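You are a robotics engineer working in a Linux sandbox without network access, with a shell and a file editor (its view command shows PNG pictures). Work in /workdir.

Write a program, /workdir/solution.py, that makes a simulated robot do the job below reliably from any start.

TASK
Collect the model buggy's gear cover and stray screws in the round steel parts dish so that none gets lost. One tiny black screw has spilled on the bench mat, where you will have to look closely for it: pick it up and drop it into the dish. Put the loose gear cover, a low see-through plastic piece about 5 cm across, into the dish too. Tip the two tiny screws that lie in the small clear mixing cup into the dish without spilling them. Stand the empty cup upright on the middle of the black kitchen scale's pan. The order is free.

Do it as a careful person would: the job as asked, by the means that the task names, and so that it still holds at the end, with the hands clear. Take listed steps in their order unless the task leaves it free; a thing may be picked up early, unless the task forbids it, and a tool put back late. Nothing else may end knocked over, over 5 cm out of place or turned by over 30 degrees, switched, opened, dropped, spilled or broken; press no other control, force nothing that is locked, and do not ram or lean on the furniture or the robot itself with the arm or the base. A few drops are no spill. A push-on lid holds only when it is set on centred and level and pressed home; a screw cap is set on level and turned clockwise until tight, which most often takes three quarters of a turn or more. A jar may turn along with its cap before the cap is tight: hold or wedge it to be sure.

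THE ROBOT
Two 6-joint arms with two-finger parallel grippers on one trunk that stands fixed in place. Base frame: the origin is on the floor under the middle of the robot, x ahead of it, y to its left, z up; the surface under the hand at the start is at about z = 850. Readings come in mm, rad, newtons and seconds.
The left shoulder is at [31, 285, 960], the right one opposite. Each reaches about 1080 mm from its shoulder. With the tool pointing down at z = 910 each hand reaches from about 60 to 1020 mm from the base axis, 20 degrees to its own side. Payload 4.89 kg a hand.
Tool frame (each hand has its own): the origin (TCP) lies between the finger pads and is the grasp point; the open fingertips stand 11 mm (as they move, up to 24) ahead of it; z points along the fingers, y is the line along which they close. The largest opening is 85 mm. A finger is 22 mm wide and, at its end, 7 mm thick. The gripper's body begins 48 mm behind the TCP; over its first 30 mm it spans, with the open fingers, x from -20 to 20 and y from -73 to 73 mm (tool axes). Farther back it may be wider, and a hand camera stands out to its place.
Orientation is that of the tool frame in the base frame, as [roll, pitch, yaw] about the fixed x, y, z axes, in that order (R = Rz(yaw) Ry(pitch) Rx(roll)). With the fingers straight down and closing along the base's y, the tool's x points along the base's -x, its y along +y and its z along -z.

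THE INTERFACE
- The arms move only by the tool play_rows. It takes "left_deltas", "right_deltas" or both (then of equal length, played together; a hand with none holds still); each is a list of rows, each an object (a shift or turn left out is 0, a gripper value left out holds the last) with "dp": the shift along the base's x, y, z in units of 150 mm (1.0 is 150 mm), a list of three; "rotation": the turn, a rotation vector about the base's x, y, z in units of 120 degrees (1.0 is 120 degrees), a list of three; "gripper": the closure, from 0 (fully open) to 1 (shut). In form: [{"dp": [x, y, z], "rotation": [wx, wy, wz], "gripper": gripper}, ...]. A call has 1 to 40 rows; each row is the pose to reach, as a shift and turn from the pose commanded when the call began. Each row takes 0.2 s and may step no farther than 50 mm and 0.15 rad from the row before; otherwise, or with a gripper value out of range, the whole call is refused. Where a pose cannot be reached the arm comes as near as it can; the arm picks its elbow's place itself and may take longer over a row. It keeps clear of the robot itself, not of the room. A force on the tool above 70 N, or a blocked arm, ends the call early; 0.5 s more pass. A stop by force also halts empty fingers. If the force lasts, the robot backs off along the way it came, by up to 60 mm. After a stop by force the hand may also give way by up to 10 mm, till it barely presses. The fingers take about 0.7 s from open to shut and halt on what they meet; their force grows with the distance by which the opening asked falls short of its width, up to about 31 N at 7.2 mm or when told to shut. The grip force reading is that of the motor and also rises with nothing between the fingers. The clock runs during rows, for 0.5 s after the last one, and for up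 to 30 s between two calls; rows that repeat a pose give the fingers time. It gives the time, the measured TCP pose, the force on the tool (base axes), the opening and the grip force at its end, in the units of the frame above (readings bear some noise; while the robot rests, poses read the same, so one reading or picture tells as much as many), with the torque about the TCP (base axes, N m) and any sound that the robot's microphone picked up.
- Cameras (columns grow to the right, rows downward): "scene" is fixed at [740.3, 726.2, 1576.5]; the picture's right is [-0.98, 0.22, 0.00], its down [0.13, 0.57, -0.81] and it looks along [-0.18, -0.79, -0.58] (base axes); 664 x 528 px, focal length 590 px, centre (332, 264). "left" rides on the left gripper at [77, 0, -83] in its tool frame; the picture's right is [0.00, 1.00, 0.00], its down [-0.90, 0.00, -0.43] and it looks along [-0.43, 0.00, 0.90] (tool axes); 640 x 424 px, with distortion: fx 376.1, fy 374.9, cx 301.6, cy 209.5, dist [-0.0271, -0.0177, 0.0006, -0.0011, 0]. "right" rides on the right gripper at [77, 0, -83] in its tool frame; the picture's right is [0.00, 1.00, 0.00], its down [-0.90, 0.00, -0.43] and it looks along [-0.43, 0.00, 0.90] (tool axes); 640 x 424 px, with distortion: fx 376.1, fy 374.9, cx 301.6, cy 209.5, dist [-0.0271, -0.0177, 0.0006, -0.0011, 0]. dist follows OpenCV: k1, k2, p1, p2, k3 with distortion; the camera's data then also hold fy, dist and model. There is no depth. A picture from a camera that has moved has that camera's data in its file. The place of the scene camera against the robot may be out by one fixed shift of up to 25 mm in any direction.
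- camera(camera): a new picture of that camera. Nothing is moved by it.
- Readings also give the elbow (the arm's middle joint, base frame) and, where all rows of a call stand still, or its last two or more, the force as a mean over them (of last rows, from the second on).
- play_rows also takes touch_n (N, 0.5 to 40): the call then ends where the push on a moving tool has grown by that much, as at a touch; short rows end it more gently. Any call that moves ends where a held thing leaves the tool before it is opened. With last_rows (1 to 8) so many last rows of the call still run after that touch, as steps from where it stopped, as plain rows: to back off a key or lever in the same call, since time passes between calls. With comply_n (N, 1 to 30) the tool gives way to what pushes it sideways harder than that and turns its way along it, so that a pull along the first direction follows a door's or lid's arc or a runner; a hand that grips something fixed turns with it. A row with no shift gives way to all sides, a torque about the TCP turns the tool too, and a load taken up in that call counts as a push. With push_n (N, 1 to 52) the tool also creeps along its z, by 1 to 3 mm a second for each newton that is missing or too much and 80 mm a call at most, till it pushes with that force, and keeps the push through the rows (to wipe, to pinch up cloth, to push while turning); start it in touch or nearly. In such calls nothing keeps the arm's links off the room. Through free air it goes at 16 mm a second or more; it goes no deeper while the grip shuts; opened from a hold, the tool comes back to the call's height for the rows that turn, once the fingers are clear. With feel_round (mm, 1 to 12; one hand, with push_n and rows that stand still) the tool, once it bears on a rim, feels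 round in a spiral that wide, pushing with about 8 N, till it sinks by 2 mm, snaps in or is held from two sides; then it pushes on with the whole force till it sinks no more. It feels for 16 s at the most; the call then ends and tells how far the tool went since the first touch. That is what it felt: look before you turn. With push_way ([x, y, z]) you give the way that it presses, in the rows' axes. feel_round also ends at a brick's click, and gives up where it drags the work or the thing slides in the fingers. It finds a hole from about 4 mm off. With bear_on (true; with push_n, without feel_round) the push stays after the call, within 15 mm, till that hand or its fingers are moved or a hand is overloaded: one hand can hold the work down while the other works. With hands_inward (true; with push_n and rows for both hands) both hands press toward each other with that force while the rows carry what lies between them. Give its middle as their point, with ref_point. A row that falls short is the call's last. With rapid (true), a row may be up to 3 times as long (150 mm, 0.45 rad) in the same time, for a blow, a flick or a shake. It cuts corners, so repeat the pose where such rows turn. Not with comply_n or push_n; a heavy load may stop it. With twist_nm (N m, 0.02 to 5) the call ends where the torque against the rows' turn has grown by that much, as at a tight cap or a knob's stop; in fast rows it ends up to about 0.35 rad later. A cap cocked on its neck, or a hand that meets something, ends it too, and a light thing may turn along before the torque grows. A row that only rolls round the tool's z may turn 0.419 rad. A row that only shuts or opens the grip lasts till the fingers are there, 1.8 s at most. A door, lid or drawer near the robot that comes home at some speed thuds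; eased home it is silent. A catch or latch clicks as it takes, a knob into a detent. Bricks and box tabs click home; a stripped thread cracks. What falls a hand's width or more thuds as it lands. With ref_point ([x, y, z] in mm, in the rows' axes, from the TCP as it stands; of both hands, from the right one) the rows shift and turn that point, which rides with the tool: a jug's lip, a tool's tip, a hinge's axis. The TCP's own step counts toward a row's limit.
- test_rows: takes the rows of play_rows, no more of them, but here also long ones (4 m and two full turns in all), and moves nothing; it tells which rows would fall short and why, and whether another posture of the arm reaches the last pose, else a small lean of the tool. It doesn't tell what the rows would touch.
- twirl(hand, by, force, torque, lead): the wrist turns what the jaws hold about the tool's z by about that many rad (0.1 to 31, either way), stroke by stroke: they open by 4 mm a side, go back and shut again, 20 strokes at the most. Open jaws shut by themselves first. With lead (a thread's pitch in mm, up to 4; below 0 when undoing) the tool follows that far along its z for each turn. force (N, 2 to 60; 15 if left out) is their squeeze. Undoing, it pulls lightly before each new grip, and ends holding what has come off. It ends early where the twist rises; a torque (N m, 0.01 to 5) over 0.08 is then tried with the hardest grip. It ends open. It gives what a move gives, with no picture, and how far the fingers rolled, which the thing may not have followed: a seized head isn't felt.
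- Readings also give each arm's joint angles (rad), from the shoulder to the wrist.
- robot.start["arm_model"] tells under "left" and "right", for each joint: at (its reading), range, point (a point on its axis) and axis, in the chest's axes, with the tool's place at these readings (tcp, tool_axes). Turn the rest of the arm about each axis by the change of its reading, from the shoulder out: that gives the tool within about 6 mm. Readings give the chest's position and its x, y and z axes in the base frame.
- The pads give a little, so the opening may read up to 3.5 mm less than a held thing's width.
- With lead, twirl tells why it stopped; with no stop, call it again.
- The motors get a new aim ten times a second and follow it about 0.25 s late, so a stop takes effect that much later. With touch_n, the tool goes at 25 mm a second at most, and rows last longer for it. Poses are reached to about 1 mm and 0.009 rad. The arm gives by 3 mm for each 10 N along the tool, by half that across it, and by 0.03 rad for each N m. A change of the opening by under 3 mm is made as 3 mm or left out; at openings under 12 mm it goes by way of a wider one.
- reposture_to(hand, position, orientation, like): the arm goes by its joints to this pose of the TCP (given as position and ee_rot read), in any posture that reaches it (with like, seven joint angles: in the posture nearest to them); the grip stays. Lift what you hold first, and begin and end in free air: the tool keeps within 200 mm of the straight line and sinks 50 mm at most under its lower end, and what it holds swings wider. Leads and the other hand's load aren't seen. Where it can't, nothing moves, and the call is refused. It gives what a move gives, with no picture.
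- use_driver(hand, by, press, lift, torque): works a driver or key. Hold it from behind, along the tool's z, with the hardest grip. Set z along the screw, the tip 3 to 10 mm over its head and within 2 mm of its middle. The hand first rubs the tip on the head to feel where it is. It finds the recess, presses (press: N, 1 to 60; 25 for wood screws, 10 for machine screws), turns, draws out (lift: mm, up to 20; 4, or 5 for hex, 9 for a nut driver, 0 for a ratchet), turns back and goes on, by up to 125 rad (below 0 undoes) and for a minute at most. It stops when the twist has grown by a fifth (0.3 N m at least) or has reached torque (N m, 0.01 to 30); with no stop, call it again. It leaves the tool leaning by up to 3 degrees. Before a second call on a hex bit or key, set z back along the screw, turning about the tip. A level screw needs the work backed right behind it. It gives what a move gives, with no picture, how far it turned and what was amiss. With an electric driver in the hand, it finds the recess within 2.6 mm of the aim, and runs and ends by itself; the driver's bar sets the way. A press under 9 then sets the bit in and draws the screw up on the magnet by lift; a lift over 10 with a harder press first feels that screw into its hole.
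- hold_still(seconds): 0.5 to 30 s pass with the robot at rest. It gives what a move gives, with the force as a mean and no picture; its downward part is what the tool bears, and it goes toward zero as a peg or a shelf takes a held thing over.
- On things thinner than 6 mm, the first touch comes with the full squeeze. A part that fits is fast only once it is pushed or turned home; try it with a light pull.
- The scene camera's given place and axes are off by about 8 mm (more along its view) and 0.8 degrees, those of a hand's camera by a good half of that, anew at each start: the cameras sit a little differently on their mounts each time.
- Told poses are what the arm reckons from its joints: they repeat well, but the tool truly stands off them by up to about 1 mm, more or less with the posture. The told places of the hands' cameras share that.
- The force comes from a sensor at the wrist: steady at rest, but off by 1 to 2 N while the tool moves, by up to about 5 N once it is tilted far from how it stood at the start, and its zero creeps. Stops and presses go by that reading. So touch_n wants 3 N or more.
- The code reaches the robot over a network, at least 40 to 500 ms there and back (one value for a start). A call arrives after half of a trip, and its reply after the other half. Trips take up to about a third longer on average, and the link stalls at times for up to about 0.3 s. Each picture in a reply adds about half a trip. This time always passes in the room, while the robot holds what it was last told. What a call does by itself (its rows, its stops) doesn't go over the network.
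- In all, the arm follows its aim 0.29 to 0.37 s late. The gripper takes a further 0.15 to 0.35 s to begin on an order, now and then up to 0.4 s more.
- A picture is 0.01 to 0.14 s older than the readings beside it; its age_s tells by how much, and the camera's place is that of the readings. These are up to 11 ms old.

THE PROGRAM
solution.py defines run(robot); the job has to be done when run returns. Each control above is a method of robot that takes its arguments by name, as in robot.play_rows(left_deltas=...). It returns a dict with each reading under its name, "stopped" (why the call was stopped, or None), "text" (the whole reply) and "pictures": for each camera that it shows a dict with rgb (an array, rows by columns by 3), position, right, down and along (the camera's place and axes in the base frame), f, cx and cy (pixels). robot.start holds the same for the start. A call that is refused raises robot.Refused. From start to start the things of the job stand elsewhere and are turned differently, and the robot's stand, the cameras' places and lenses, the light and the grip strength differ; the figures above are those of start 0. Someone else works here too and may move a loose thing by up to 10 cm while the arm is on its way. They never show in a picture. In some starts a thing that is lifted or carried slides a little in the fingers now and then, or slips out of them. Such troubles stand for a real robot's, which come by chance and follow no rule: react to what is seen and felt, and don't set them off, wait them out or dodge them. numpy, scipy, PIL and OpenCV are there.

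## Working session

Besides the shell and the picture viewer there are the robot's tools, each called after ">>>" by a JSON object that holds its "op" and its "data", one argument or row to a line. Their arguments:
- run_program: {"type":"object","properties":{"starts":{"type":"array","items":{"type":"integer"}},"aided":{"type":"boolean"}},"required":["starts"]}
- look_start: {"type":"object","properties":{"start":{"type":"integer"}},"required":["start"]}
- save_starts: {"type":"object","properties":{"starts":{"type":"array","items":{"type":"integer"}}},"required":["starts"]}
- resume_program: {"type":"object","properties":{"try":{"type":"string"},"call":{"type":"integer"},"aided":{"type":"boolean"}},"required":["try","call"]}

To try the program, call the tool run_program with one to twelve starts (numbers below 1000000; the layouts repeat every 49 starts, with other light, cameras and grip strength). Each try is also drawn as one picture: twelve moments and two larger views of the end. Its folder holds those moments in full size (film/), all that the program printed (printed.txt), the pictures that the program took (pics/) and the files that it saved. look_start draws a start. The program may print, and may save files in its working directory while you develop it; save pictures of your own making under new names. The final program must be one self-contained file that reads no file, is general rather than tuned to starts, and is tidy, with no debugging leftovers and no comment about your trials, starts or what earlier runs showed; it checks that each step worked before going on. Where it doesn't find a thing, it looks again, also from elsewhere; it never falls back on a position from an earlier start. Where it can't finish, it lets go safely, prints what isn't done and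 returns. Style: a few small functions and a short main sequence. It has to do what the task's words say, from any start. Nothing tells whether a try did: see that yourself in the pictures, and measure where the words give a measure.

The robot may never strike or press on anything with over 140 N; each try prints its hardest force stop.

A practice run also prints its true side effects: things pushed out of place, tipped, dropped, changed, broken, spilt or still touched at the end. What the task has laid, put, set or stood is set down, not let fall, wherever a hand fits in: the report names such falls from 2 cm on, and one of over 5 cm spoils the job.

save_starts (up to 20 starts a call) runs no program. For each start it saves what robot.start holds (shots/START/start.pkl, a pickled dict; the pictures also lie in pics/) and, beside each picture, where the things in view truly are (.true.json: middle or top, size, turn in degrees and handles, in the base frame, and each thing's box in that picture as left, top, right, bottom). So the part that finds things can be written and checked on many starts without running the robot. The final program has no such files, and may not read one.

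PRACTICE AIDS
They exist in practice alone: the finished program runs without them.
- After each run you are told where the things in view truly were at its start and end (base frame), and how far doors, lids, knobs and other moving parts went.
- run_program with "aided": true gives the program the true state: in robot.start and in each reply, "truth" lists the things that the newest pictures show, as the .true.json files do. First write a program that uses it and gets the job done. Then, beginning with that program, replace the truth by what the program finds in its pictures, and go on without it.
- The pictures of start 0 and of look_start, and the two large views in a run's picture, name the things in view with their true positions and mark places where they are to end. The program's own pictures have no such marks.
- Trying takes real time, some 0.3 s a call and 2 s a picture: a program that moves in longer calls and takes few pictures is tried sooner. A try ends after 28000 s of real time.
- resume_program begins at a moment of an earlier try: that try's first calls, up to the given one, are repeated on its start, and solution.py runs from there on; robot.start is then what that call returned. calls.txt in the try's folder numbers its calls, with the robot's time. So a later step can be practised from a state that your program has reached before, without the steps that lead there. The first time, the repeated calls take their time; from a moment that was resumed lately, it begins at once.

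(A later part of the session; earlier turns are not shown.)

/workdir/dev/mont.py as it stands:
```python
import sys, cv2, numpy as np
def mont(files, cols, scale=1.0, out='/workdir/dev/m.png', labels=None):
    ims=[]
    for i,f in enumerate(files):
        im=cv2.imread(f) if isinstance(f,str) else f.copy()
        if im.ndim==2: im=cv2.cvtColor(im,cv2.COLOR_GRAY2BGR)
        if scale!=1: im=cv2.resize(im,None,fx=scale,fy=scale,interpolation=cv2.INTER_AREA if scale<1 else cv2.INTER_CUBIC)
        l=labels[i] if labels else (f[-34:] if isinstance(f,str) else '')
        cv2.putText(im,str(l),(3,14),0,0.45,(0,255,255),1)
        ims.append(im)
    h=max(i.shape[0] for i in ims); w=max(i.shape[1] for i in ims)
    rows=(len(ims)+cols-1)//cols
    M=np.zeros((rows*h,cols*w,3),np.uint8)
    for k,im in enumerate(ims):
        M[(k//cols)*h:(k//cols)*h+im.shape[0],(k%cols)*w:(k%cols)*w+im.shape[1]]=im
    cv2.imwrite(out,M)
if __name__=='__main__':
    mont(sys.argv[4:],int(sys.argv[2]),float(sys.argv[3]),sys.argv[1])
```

View /workdir/dev/m.png

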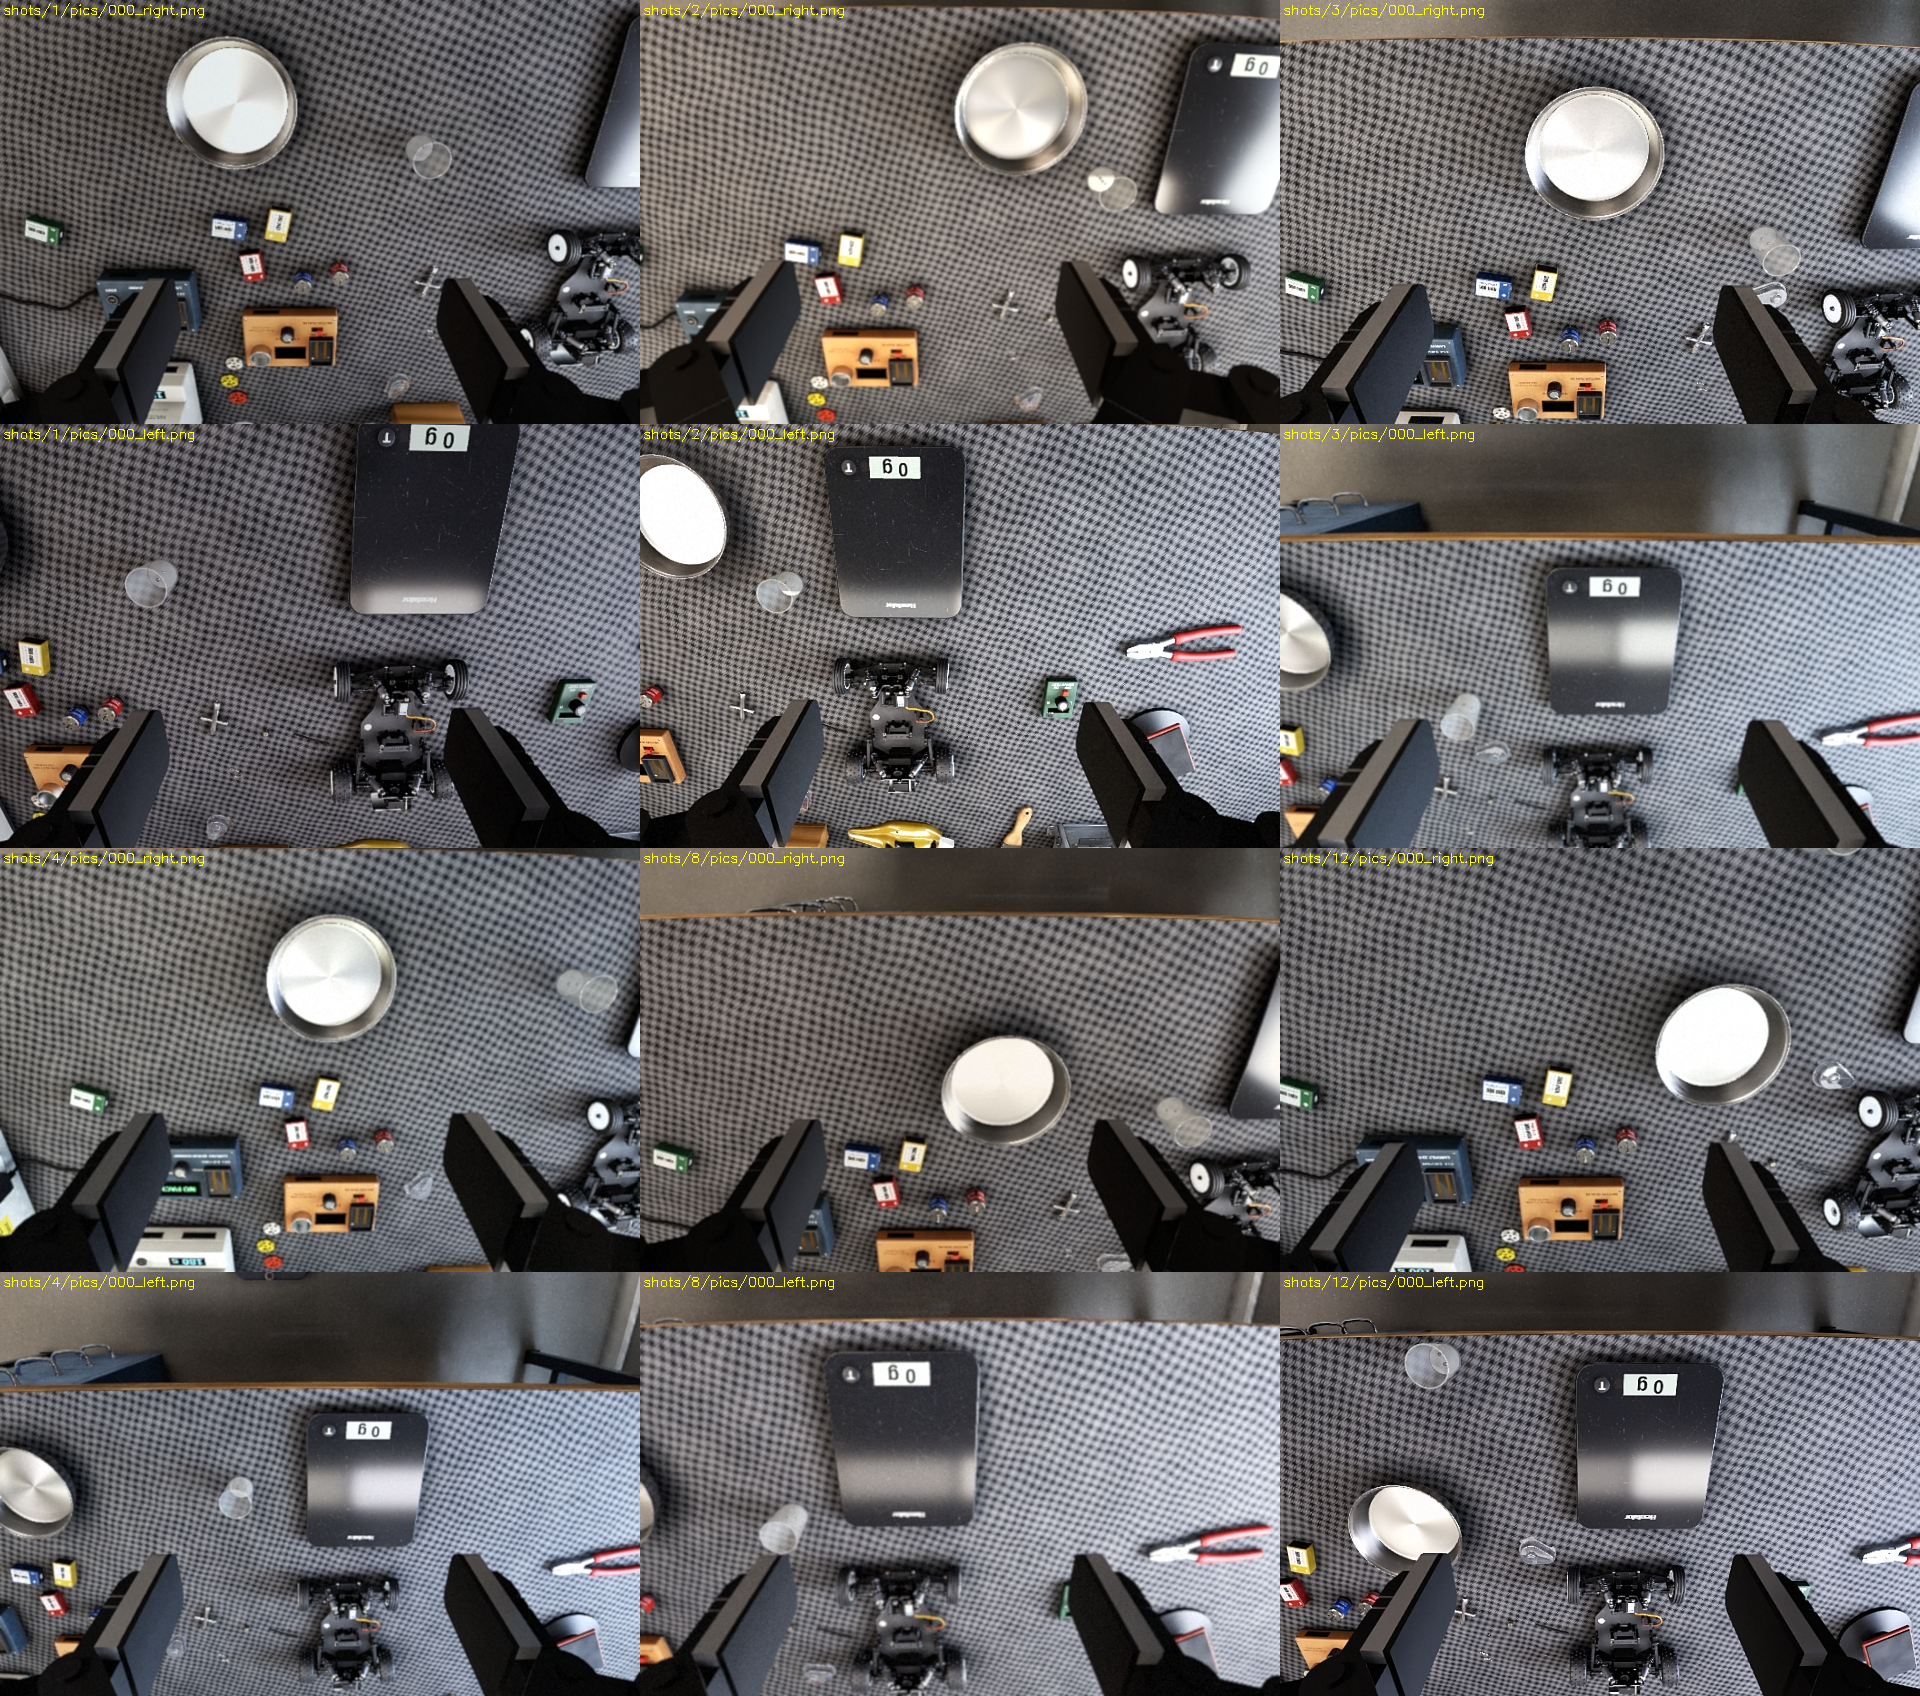

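```bash
cd /workdir; cat > dev/base.py <<'E'
import time, pickle
import numpy as np, cv2
from scipy.spatial.transform import Rotation as Rot

DOWN = np.diag([-1.0, 1.0, -1.0])

def pose_R(yaw=0.0, lean=0.0):
    """fingers down, camera on the near side when yaw=0; lean>0 points the fingers outward (+x)"""
    return Rot.from_euler('z', yaw).as_matrix() @ Rot.from_euler('y', -lean).as_matrix() @ DOWN

class Arm:
    def __init__(s, robot, name):
        s.robot, s.name = robot, name
        s.read(robot.start); s.sync()
    def read(s, r):
        s.last = r
        s.p = np.array(r[s.name+'_position'], float)
        s.R = Rot.from_euler('xyz', r[s.name+'_ee_rot']).as_matrix()
        s.width = r[s.name+'_grip_width']; s.force = np.array(r[s.name+'_contact_force'])
    def sync(s):
        s.cp, s.cR = s.p.copy(), s.R.copy()
    def rows(s, p, R, grip=None, step=45, turn=0.14):
        d = np.asarray(p, float) - s.cp
        w = Rot.from_matrix(R @ s.cR.T).as_rotvec()
        n = max(1, int(np.ceil(max(np.linalg.norm(d)/step, np.linalg.norm(w)/turn))))
        out = []
        for k in range(1, n+1):
            row = {'dp': list(d*k/n/150), 'rotation': list(w*k/n/np.radians(120))}
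            if grip is not None: row['gripper'] = grip
            out.append(row)
        return out
    def move(s, p, R=None, grip=None, step=45, turn=0.14, hold=0, **kw):
        R = s.cR if R is None else R
        rows = s.rows(p, R, grip, step, turn)
        rows += [rows[-1]]*hold
        r = s.robot.play_rows(**{s.name+'_deltas': rows}, **kw)
        s.read(r)
        if r['stopped'] or np.linalg.norm(s.p-p) > 4: s.sync()
        else: s.cp, s.cR = np.array(p, float), R
        return r
    def pic(s):
        r = s.robot.camera(camera=s.name)
        return r['pictures'][s.name], r
E
cat dev/base.py > solution.py; cat >> solution.py <<'E'

def run(robot):
    print([k for k in dir(robot) if not k.startswith('_')])
    L, Rr = Arm(robot, 'left'), Arm(robot, 'right')
    log = []
    first = True
    for arm, ys in ((Rr, (-400, -220, -40)), (L, (60,))):
        home = arm.cp.copy()
        for i, y in enumerate(ys):
            xs = (420, 560, 700, 840)
            for x in (xs if i % 2 == 0 else xs[::-1]):
                t = time.time()
                r = arm.move([x, y, 990], pose_R(0, 0), grip=0.0, hold=1)
                t1 = time.time()
                if first: print(r['text']); print(r.keys(), r['pictures'].keys())
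                pic, r2 = arm.pic()
                if first: print(r2['text']); print(r2.keys(), r2['pictures'].keys())
                first = False
                print(arm.name, x, y, arm.p, r['stopped'], list(r['pictures']), round(t1-t,2), round(time.time()-t1,2), r2.get('time_s'))
                print('    ', [(t['name'], t.get('centre')) for t in r2.get('truth', [])])
                log.append(dict(pic))
        arm.move([arm.cp[0], arm.cp[1], 1150]); arm.move(home)
    pickle.dump(log, open('scan.pkl', 'wb'))
E
```

```text
(no output)
```

>>> {"op": "run_program", "data": {
  "starts": [0],
  "aided": true
}}

```text
start 0: the program ran to its end; ended at 38 s after 36 calls; force stops 0; side effects: none; picture: runs/002_start0/film.png
truly, at the start (base frame, mm): steel parts dish middle [593.0, -108.0, 871.0], turned -27.0 degrees; clear gear cover middle [957.0, -35.0, 858.0], turned -21.0 degrees; mixing cup middle [410.0, 52.0, 878.0], turned 170.0 degrees; kitchen scale pan top [508.0, 190.0, 868.0], turned -90.0 degrees; kitchen scale tare button middle [404.0, 135.0, 869.0], slid to -0.0 (shut 0.0, open 2.0); kitchen scale middle [490.0, 190.0, 859.0], turned -90.0 degrees
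truly, at the end (base frame, mm): motor screw middle [823.0, -45.0, 852.0], turned 37.0 degrees; steel parts dish middle [593.0, -108.0, 871.0], turned -27.0 degrees; clear gear cover middle [957.0, -35.0, 858.0], turned -21.0 degrees; mixing cup middle [410.0, 52.0, 878.0], turned 170.0 degrees; kitchen scale pan top [508.0, 190.0, 868.0], turned -90.0 degrees; kitchen scale tare button middle [404.0, 135.0, 869.0], slid to -0.0 (shut 0.0, open 2.0); kitchen scale middle [490.0, 190.0, 859.0], turned -90.0 degrees
truly, parts that move: kitchen scale tare button slides from 0 (shut) to 2 (open) mm: -0 at the start, -0 to -0 on the way, -0 at the end; charger mode dial turns from 0 (shut) to 90 (open) degrees: 0 at the start, 0 to 0 on the way, 0 at the end; charger start key slides from 0 (shut) to 2 (open) mm: -0 at the start, -0 to -0 on the way, -0 at the end; run-in voltage dial turns from 0 (shut) to 90 (open) degrees: 0 at the start, 0 to 0 on the way, 0 at the end; run-in stand switch slides from 0 (shut) to 8 (open) mm: 0 at the start, 0 to 0 on the way, 0 at the end; motor shaft turns from 0 (shut) to 360 (open) degrees: -0 at the start, -0 to -0 on the way, 0 at the end; motor shaft turns from 0 (shut) to 360 (open) degrees: -0 at the start, -0 to -0 on the way, -0 at the end; motor shaft turns from 0 (shut) to 360 (open) degrees: 0 at the start, 0 to 0 on the way, 0 at the end
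59.0]), ('ribbed front wheel', [690.0, 100.0, 877.0]), ('steering knuckle', [690.0, 109.0, 877.0]), ('front suspension arm', [688.0, 137.0, 875.0]), ('tie rod', [705.0, 132.0, 877.0]), ('front suspension arm', [686.0, 214.0, 875.0]), ('steering rack', [703.0, 176.0, 870.0]), ('steering bellcrank', [715.0, 166.0, 872.0])]
left 560 60 [560.4  60.  989.3] None [] 0.89 0.56 None
     [('motor screw', [823.0, -45.0, 852.0]), ('steel parts dish', [593.0, -108.0, 871.0]), ('clear gear cover', [957.0, -35.0, 858.0]), ('mixing cup', [410.0, 52.0, 878.0]), ('kitchen scale pan', None), ('wheel nut', [690.0, 91.0, 877.0]), ('ribbed front wheel', [690.0, 100.0, 877.0]), ('steering knuckle', [690.0, 109.0, 877.0]), ('front suspension arm', [688.0, 137.0, 875.0]), ('kitchen scale', [490.0, 190.0, 859.0]), ('tie rod', [705.0, 132.0, 877.0]), ('kitchen scale tare button', [404.0, 135.0, 869.0]), ('steering rack', [703.0, 176.0, 870.0]), ('steering bellcrank', [715.0, 166.0, 872.0]), ('drag link', [729.0, 157.0, 879.0]), ('front suspension arm', [686.0, 214.0, 875.0])]
left 700 60 [700.1  60.  989.8] None [] 0.89 0.61 None
     [('motor screw', [823.0, -45.0, 852.0]), ('steel parts dish', [593.0, -108.0, 871.0]), ('clear gear cover', [957.0, -35.0, 858.0]), ('mixing cup', [410.0, 52.0, 878.0]), ('kitchen scale pan', None), ('wheel nut', [690.0, 91.0, 877.0]), ('ribbed front wheel', [690.0, 100.0, 877.0]), ('steering knuckle', [690.0, 109.0, 877.0]), ('tie rod', [705.0, 132.0, 877.0]), ('front suspension arm', [688.0, 137.0, 875.0]), ('drag link', [729.0, 157.0, 879.0]), ('steering bellcrank', [715.0, 166.0, 872.0]), ('servo horn', [739.0, 165.0, 873.0]), ('steering rack', [703.0, 176.0, 870.0]), ('steering bellcrank', [714.0, 186.0, 872.0]), ('antenna tube', [807.0, 61.0, 852.0])]
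left 840 60 [839.8  60.1 989.7] None [] 0.91 0.68 None
     [('motor screw', [823.0, -45.0, 852.0]), ('steel parts dish', [593.0, -108.0, 871.0]), ('clear gear cover', [957.0, -35.0, 858.0]), ('mixing cup', [410.0, 52.0, 878.0]), ('kitchen scale pan', None), ('wheel nut', [867.0, 97.0, 880.0]), ('spiked rear wheel', [867.0, 105.0, 880.0]), ('rear suspension arm', [859.0, 133.0, 878.0]), ('antenna tube', [807.0, 61.0, 852.0]), ('body clip', [795.0, 158.0, 888.0]), ('strap post', [795.0, 159.0, 889.0]), ('pinion gear', [792.0, -6.0, 854.0]), ('battery strap', [795.0, 179.0, 885.0]), ('model buggy', [795.0, 179.0, 893.0]), ('spur gear', [885.0, 203.0, 897.0]), ('motor plate', [889.0, 198.0, 889.0])]
```

```bash
cd /workdir; ls runs/002_start0 runs/002_start0/*/ | head -100; head -c 3500 runs/002_start0/printed.txt; echo; head -5 runs/002_start0/calls.txt | cut -c1-300; grep -E '^(left|right) [0-9]' runs/002_start0/printed.txt
```

```text
runs/002_start0:
calls.txt
film
film.png
pics
printed.txt
scan.pkl
solution.py

runs/002_start0/film/:
00_0s.png
01_6s.png
02_6s.png
03_11s.png
04_17s.png
05_17s.png
06_22s.png
07_22s.png
08_29s.png
09_34s.png
10_34s.png
11_38s.png

runs/002_start0/pics/:
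000_left.json
000_left.png
000_right.json
000_right.png
000_scene.json
000_scene.png
002_right.json
002_right.png
004_right.json
004_right.png
007_right.json
007_right.png
009_right.json
009_right.png
011_right.json
011_right.png
014_right.json
014_right.png
016_right.json
016_right.png
018_right.json
018_right.png
021_right.json
021_right.png
023_right.json
023_right.png
025_right.json
025_right.png
028_right.json
028_right.png
033_left.json
033_left.png
035_left.json
035_left.png
037_left.json
037_left.png
040_left.json
040_left.png
['Refused', 'start']
time_s: 2.5
left_position: [428.7, 203.5, 1264.7]
left_ee_rot: [-3.141, 0.0, 3.141]
left_contact_force: [0.3, 0.0, 0.2]
left_moment: [0.0, 0.03, -0.01]
left_grip_width: 85.2
left_grip_force: 0.0
left_joint angles: [0.213, -0.154, 0.0, 1.395, 1.241, 1.571, 0.211]
left_elbow: [-5.1, 427.0, 1380.0]
right_position: [419.9, -400.2, 989.8]
right_ee_rot: [3.14, 0.0, 3.141]
right_contact_force: [0.4, 0.0, -0.3]
right_moment: [0.0, 0.05, -0.01]
right_grip_width: 85.2
right_grip_force: 0.0
right_joint angles: [-0.326, -0.323, 0.0, 2.236, 1.911, 1.569, -0.328]
right_elbow: [-66.0, -370.1, 1363.0]
right joints allow a turn about the tool's z of: [3.316, -2.618]
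chest position: [-0.1, 0.0, 960.2]
chest axes: [[1.0, 0.0, 0.0], [0.0, 1.0, 0.0], [0.0, 0.0, 1.0]]
dict_keys(['stopped', 'text', 'time_s', 'left_position', 'left_ee_rot', 'left_contact_force', 'left_moment', 'left_grip_width', 'left_grip_force', 'left_joint angles', 'left_elbow', 'right_position', 'right_ee_rot', 'right_contact_force', 'right_moment', 'right_grip_width', 'right_grip_force', 'right_joint angles', 'right_elbow', "right joints allow a turn about the tool's z of", 'chest position', 'chest axes', 'truth', 'pictures']) dict_keys([])
taken
dict_keys(['stopped', 'text', 'taken', 'truth', 'pictures']) dict_keys(['right'])
right 420 -400 [ 419.9 -400.2  989.8] None [] 1.35 0.76 None
     [('steel parts dish', [593.0, -108.0, 871.0]), ('clear gear cover', [957.0, -35.0, 858.0]), ('mixing cup', [410.0, 52.0, 878.0]), ('kitchen scale pan', None), ('battery pack', [665.0, -380.0, 858.0]), ('battery pack', [660.0, -310.0, 858.0]), ('battery pack', [730.0, -350.0, 858.0]), ('battery pack', [670.0, -650.0, 858.0]), ('brushed motor', [755.0, -275.0, 866.0]), ('charger mode dial', [770.0, -520.0, 894.0]), ('brushed motor', [740.0, -220.0, 866.0]), ('kitchen scale tare button', [404.0, 135.0, 869.0]), ('pack charger', [790.0, -510.0, 873.0]), ('kitchen scale', [490.0, 190.0, 859.0]), ('run-in voltage dial', [844.0, -299.0, 884.0])]
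right 560 -400 [ 560.2 -399.9  990.1] None [] 0.93 0.64 None
     [('steel parts dish', [593.0, -108.0, 871.0]), ('clear gear cover', [957.0, -35.0, 858.0]), ('mixing cup', [410.0, 52.0, 878.0]), ('kitchen scale pan', None), ('battery pack', [665.0, -380.0, 858.0]), ('battery pack', [660.0, -310.0, 858.0]), ('battery pack', [730.0, -350.0, 858.0]), ('motor shaft', [755.0, -275.0, 887.0]), ('charger mode dial', [770.0, -520.0, 894.0]), ('brushed motor', [755.0, -275.0, 866.0]), ('pack charger', [790.0, -510.0, 873.0]), ('brushed motor', [740.0, -220.0, 866.0]), ('battery pack', [670.0, -650.0, 858.0]), ('run-in voltage dial', [844.0, -299.0, 884.0]), ('run-in stand switch', [841.0, -248.0, 880.0]), ('motor run-in stand', [870.0, -295.0, 871.0])]
right 700 -400 [ 700.4 -399.7  989.7] None [] 0.89 0.86 None
     [('steel parts dish', [593.0, -108.0, 871.0]), ('clear gear cover', [957.0, -35.0, 858.0]), ('mixing cup', [410.0, 52.0, 878.0]), ('kitchen scale pan', None), ('battery pack', [665.0, -380.0, 858.0]), ('battery pack', [730.0, -350.0, 858.0]), ('battery pack', [660.0, -310.0, 858.0]), ('charger mode dial', [770.0, -520.0, 894.0]), ('motor shaft', [755.0, -275.0, 887.0]), ('brushed motor', [755.0, -275.0, 866.0]), ('pack charger', [790.0, -510.0, 873.0]), ('charger start key', [772.0, -558.0, 888.0]), ('run-in voltage dial', [844.0, -299.0, 884.0]), ('motor shaft', [740.0, -220.0, 887.0]), ('brushed motor', [740.0, -220.0, 866.0]), ('run-in st
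1 2.5 s play_rows
2 2.6 s camera
3 4.3 s play_rows
4 4.3 s camera
5 6.0 s play_rows
right 420 -400 [ 419.9 -400.2  989.8] None [] 1.35 0.76 None
right 560 -400 [ 560.2 -399.9  990.1] None [] 0.93 0.64 None
right 700 -400 [ 700.4 -399.7  989.7] None [] 0.89 0.86 None
right 840 -400 [ 839.6 -400.2  989.3] None [] 0.87 0.62 None
right 840 -220 [ 840.1 -220.1  989.8] None [] 0.91 0.57 None
right 700 -220 [ 699.4 -220.   989.6] None [] 0.9 0.64 None
right 560 -220 [ 560.  -219.8  989.6] None [] 0.87 0.56 None
right 420 -220 [ 419.8 -220.2  989.5] None [] 0.98 0.57 None
right 420 -40 [419.7 -39.5 990.1] None [] 0.88 0.65 None
right 560 -40 [560.1 -40.2 989.9] None [] 0.85 0.57 None
right 700 -40 [700.1 -40.1 989.8] None [] 0.86 0.59 None
right 840 -40 [840.2 -40.5 989.4] None [] 0.88 0.67 None
left 420 60 [419.5  59.9 989.7] None [] 1.14 0.68 None
left 560 60 [560.4  60.  989.3] None [] 0.89 0.56 None
left 700 60 [700.1  60.  989.8] None [] 0.89 0.61 None
left 840 60 [839.8  60.1 989.7] None [] 0.91 0.68 None
```

View /workdir/runs/002_start0/film.png

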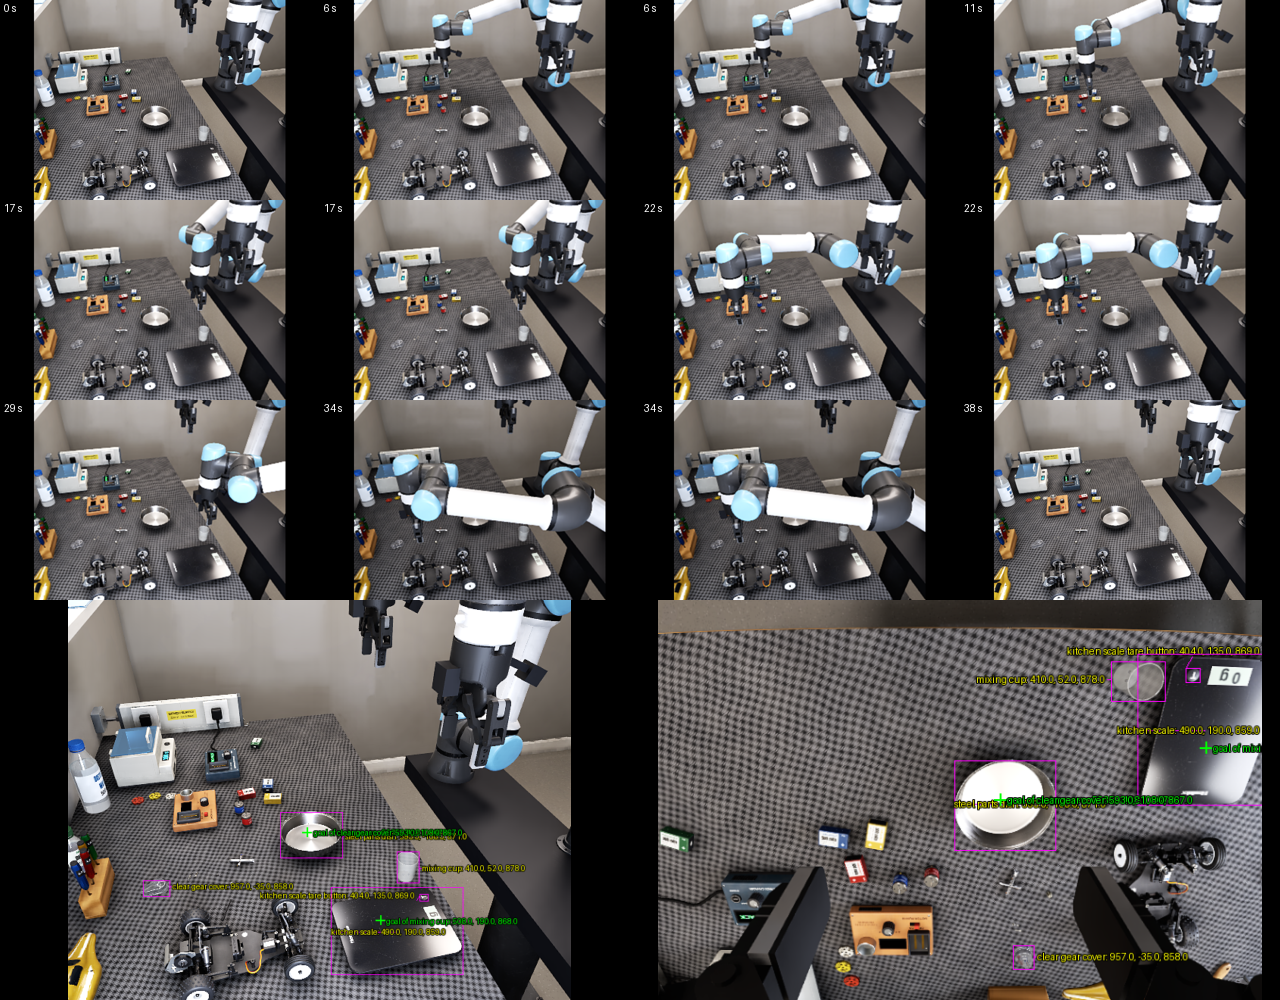

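```bash
cd /workdir; grep -o "('[a-z -]*'" runs/002_start0/printed.txt | sort | uniq -c | sort -rn | awk '{$1=$1};1' | tr '\n' ';'; grep -o "('[a-z -]*screw[a-z -]*', [^)]*)" runs/002_start0/printed.txt | sort | uniq -c; python3 dev/mont.py dev/m.png 2 1.5 runs/002_start0/pics/{025_right,028_right,033_left,040_left}.png
```

```text
24 ('battery pack';17 ('brushed motor';16 ('steel parts dish';16 ('mixing cup';16 ('kitchen scale pan';16 ('clear gear cover';11 ('motor shaft';9 ('motor screw';9 ('front suspension arm';8 ('run-in voltage dial';8 ('run-in stand switch';8 ('ribbed front wheel';8 ('cross wrench';7 ('steering knuckle';6 ('tie rod';6 ('steering bellcrank';6 ('kitchen scale';6 ('kitchen scale tare button';6 ('body clip';5 ('wheel nut';5 ('pinion gear';5 ('motor run-in stand';4 ('steering rack';4 ('pack charger';4 ('drag link';4 ('charger mode dial';4 ('antenna tube';2 ('spiked rear wheel';2 ('rear suspension arm';2 ('cover screw';2 ('charger start key';1 ('strap post';1 ('spur gear';1 ('servo horn';1 ('motor plate';1 ('model buggy';1 ('hex driver';1 ('battery strap';      1 ('cover screw', [403.0, 53.0, 856.0])
      1 ('cover screw', [415.0, 51.0, 856.0])
      9 ('motor screw', [823.0, -45.0, 852.0])
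```

View /workdir/dev/m.png

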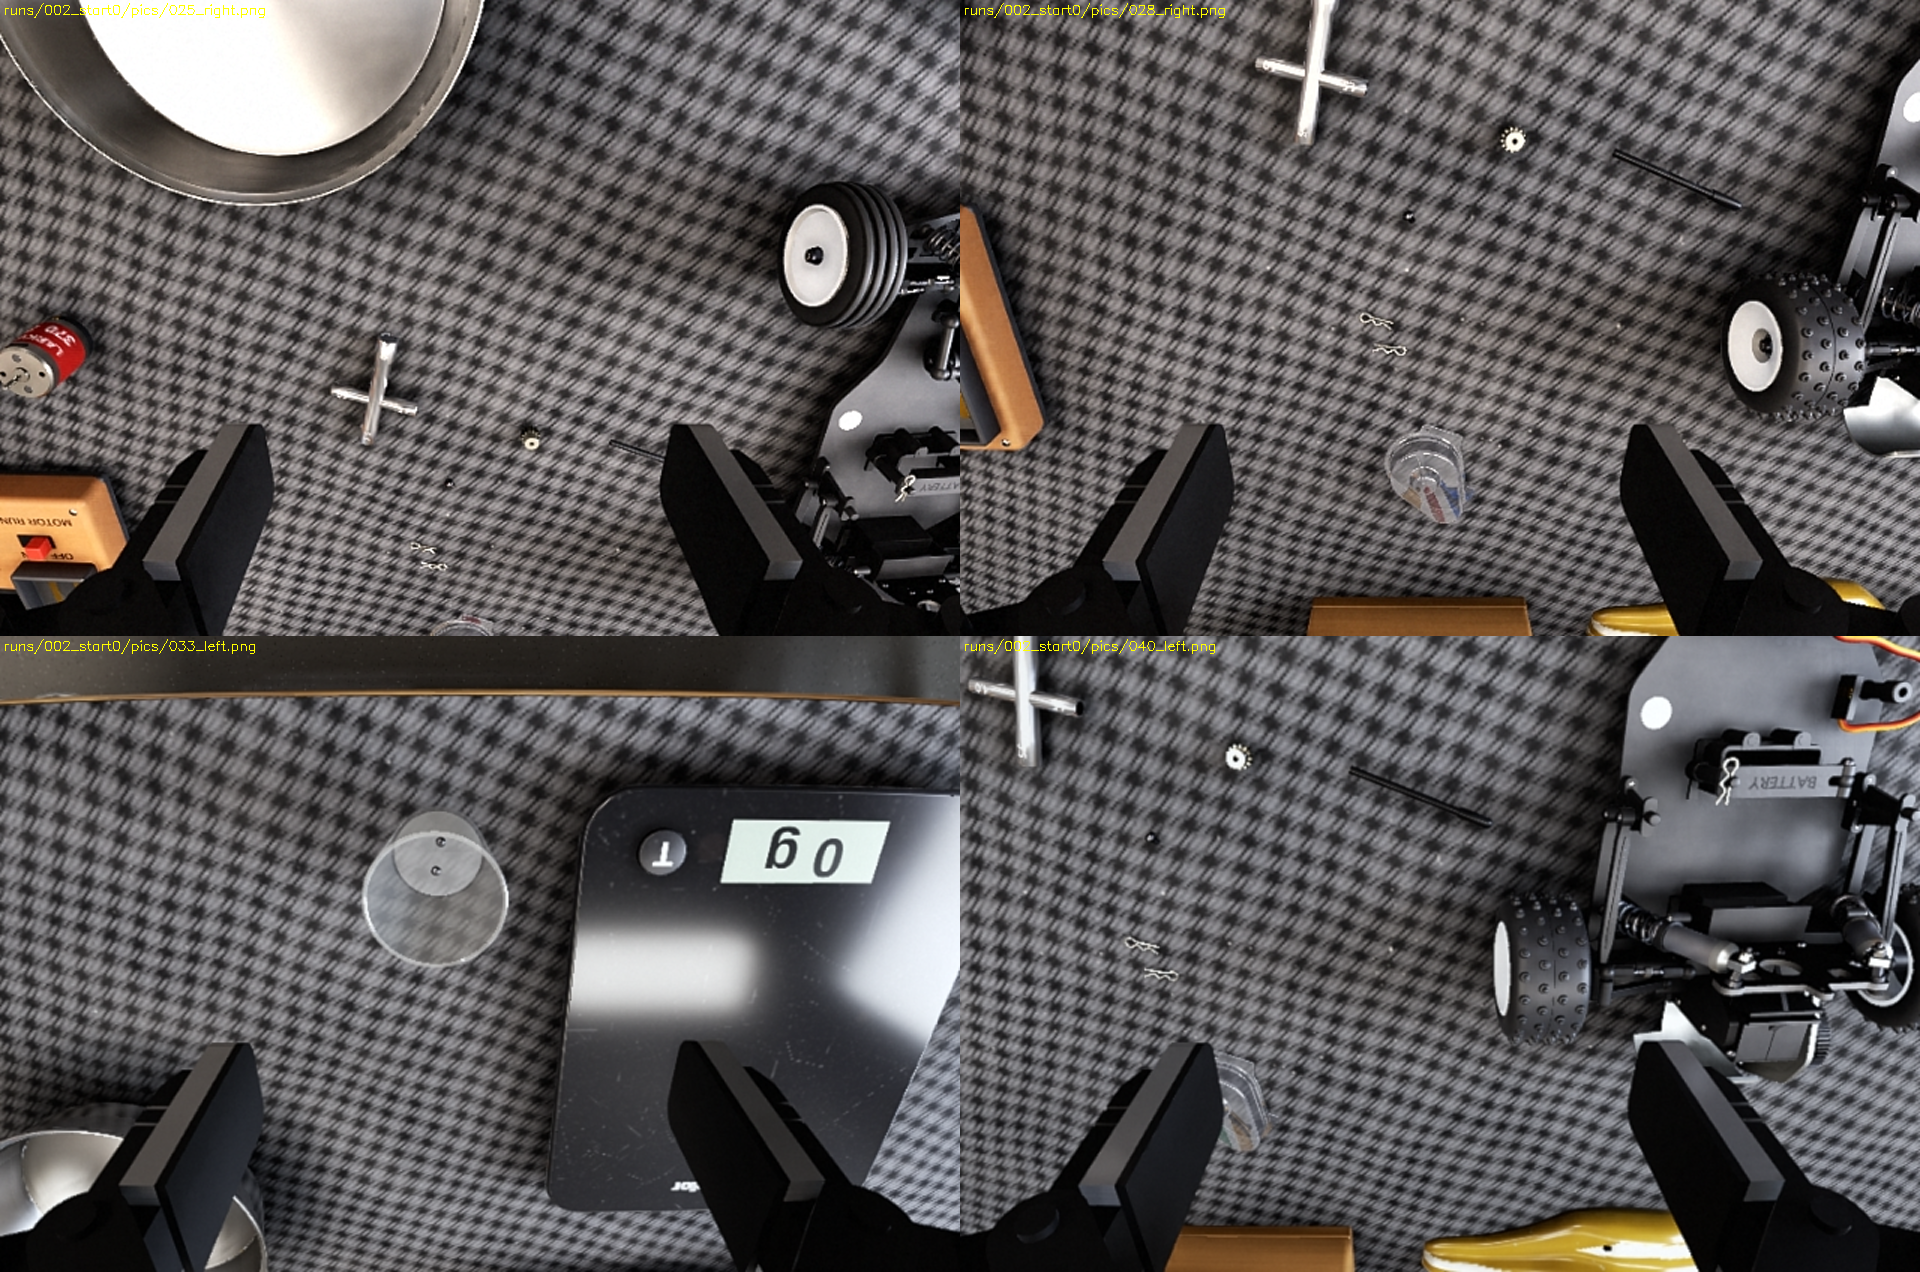

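```bash
cd /workdir; cat dev/base.py > solution.py; cat >> solution.py <<'E'

def run(robot):
    L, A = Arm(robot, 'left'), Arm(robot, 'right')
    log = []
    def look(arm, tag):
        pic, r2 = arm.pic()
        print(tag, arm.p, [t for t in r2.get('truth', []) if 'screw' in t['name'] or 'cover' in t['name']])
        log.append(dict(pic))
    L.move([350, 400, 1200])
    A.move([823, -45, 1000], pose_R(0, 0), grip=0)
    for z in (930, 890, 872):
        A.move([823+20, -45, z], hold=1); look(A, z)
    A.move([823, -45, 878], grip=0.8, hold=3); look(A, 'narrow')
    A.move([823, -45, 950], grip=0.0)
    A.move([950, -35, 910], pose_R(0.2, 0.3), hold=1); look(A, 'cover')
    A.move([950, -35, 885], pose_R(0.2, 0.3), hold=1); look(A, 'cover')
    A.move([900, -35, 1000], pose_R(0.0, 0.0))
    A.move([440, 52, 1000], pose_R(0.0, 0.0))
    A.move([460, 52, 930], pose_R(0.0, 0.0), hold=1); look(A, 'cup')
    A.move([380, 52, 930], pose_R(0.0, 0.0), hold=1); look(A, 'cup')
    A.move([380, 52, 1000], pose_R(0.0, 0.0), hold=1)
    A.move([593, -108, 1000], pose_R(0.0, 0.0), hold=1); look(A, 'dish')
    A.move([450, -200, 1200])
    pickle.dump(log, open('scan.pkl', 'wb'))
E
```

```text
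(no output)
```

>>> {"op": "run_program", "data": {
  "starts": [0],
  "aided": true
}}

```text
start 0: the program ran to its end; ended at 27 s after 25 calls; force stops 0; side effects: none; picture: runs/003_start0/film.png
truly, at the start (base frame, mm): steel parts dish middle [593.0, -108.0, 871.0], turned -27.0 degrees; clear gear cover middle [957.0, -35.0, 858.0], turned -21.0 degrees; mixing cup middle [410.0, 52.0, 878.0], turned 170.0 degrees; kitchen scale pan top [508.0, 190.0, 868.0], turned -90.0 degrees; kitchen scale tare button middle [404.0, 135.0, 869.0], slid to -0.0 (shut 0.0, open 2.0); kitchen scale middle [490.0, 190.0, 859.0], turned -90.0 degrees
truly, at the end (base frame, mm): steel parts dish middle [593.0, -108.0, 871.0], turned -27.0 degrees; clear gear cover middle [957.0, -35.0, 858.0], turned -21.0 degrees; mixing cup middle [410.0, 52.0, 878.0], turned 170.0 degrees; kitchen scale pan top [508.0, 190.0, 868.0], turned -90.0 degrees; battery pack middle [660.0, -310.0, 858.0], turned -102.0 degrees; kitchen scale middle [490.0, 190.0, 859.0], turned -90.0 degrees; kitchen scale tare button middle [404.0, 135.0, 869.0], slid to -0.0 (shut 0.0, open 2.0); battery pack middle [665.0, -380.0, 858.0], turned -10.0 degrees; brushed motor middle [740.0, -220.0, 866.0], turned -90.0 degrees
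truly, parts that move: kitchen scale tare button slides from 0 (shut) to 2 (open) mm: -0 at the start, -0 to -0 on the way, -0 at the end; rear suspension arm turns from -2 (shut) to 11 (open) degrees: -0 at the start, -0 to -0 on the way, -0 at the end; run-in stand switch slides from 0 (shut) to 8 (open) mm: 0 at the start, 0 to 0 on the way, 0 at the end; steering knuckle turns from -25 (shut) to 25 (open) degrees: -0 at the start, -0 to -0 on the way, -0 at the end; tie rod slides from -7 (shut) to 7 (open) mm: -0 at the start, -0 to -0 on the way, -0 at the end; drag link slides from -6 (shut) to 6 (open) mm: -0 at the start, -0 to -0 on the way, -0 at the end; rear axle turns from 0 (shut) to 360 (open) degrees: -0 at the start, -0 to -0 on the way, -0 at the end; front suspension arm turns from -2 (shut) to 11 (open) degrees: -0.1 at the start, -0.1 to -0.1 on the way, -0.1 at the end
0, 855.0]}, {'name': 'clear gear cover', 'centre': [957.0, -35.0, 858.0], 'size': [54.0, 46.0, 17.0], 'yaw': -21.0, 'tilt': 0, 'foot_top_z': [850.0, 867.0]}]
890 [842.9 -45.1 889.8] [{'name': 'motor screw', 'centre': [823.0, -45.0, 852.0], 'size': [4.0, 4.0, 5.0], 'yaw': 37.0, 'tilt': 74, 'foot_top_z': [849.0, 855.0]}, {'name': 'clear gear cover', 'centre': [957.0, -35.0, 858.0], 'size': [54.0, 46.0, 17.0], 'yaw': -21.0, 'tilt': 0, 'foot_top_z': [850.0, 867.0]}]
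872 [843.  -45.1 872. ] [{'name': 'motor screw', 'centre': [823.0, -45.0, 852.0], 'size': [4.0, 4.0, 5.0], 'yaw': 37.0, 'tilt': 74, 'foot_top_z': [849.0, 855.0]}, {'name': 'clear gear cover', 'centre': [957.0, -35.0, 858.0], 'size': [54.0, 46.0, 17.0], 'yaw': -21.0, 'tilt': 0, 'foot_top_z': [850.0, 867.0]}]
narrow [822.8 -45.2 877.7] [{'name': 'motor screw', 'centre': [823.0, -45.0, 852.0], 'size': [4.0, 4.0, 5.0], 'yaw': 37.0, 'tilt': 74, 'foot_top_z': [849.0, 855.0]}, {'name': 'clear gear cover', 'centre': [957.0, -35.0, 858.0], 'size': [54.0, 46.0, 17.0], 'yaw': -21.0, 'tilt': 0, 'foot_top_z': [850.0, 867.0]}]
cover [949.5 -35.3 909.3] [{'name': 'clear gear cover', 'centre': [957.0, -35.0, 858.0], 'size': [54.0, 46.0, 17.0], 'yaw': -21.0, 'tilt': 0, 'foot_top_z': [850.0, 867.0]}]
cover [949.6 -35.7 884.6] [{'name': 'clear gear cover', 'centre': [957.0, -35.0, 858.0], 'size': [54.0, 46.0, 17.0], 'yaw': -21.0, 'tilt': 0, 'foot_top_z': [850.0, 867.0]}]
cup [459.9  52.  929.4] [{'name': 'clear gear cover', 'centre': [957.0, -35.0, 858.0], 'size': [54.0, 46.0, 17.0], 'yaw': -21.0, 'tilt': 0, 'foot_top_z': [850.0, 867.0]}, {'name': 'cover screw', 'centre': [415.0, 51.0, 856.0], 'size': [4.0, 4.0, 4.0], 'yaw': 170.0, 'tilt': 0, 'foot_top_z': [854.0, 858.0]}, {'name': 'cover screw', 'centre': [403.0, 53.0, 856.0], 'size': [4.0, 4.0, 4.0], 'yaw': 170.0, 'tilt': 0, 'foot_top_z': [854.0, 858.0]}]
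cup [380.3  52.1 930. ] [{'name': 'clear gear cover', 'centre': [957.0, -35.0, 858.0], 'size': [54.0, 46.0, 17.0], 'yaw': -21.0, 'tilt': 0, 'foot_top_z': [850.0, 867.0]}, {'name': 'cover screw', 'centre': [415.0, 51.0, 856.0], 'size': [4.0, 4.0, 4.0], 'yaw': 170.0, 'tilt': 0, 'foot_top_z': [854.0, 858.0]}]
dish [ 592.6 -108.1 1000.1] [{'name': 'motor screw', 'centre': [823.0, -45.0, 852.0], 'size': [4.0, 4.0, 5.0], 'yaw': 37.0, 'tilt': 74, 'foot_top_z': [849.0, 855.0]}, {'name': 'clear gear cover', 'centre': [957.0, -35.0, 858.0], 'size': [54.0, 46.0, 17.0], 'yaw': -21.0, 'tilt': 0, 'foot_top_z': [850.0, 867.0]}]
```

```bash
cd /workdir; ls runs/003_start0/pics/*.png; python3 dev/mont.py dev/m.png 3 1 $(ls runs/003_start0/pics/*.png | tail -n +4)
```

```text
runs/003_start0/pics/000_left.png
runs/003_start0/pics/000_right.png
runs/003_start0/pics/000_scene.png
runs/003_start0/pics/005_right.png
runs/003_start0/pics/007_right.png
runs/003_start0/pics/009_right.png
runs/003_start0/pics/011_right.png
runs/003_start0/pics/015_right.png
runs/003_start0/pics/017_right.png
runs/003_start0/pics/022_right.png
runs/003_start0/pics/024_right.png
runs/003_start0/pics/028_right.png
```

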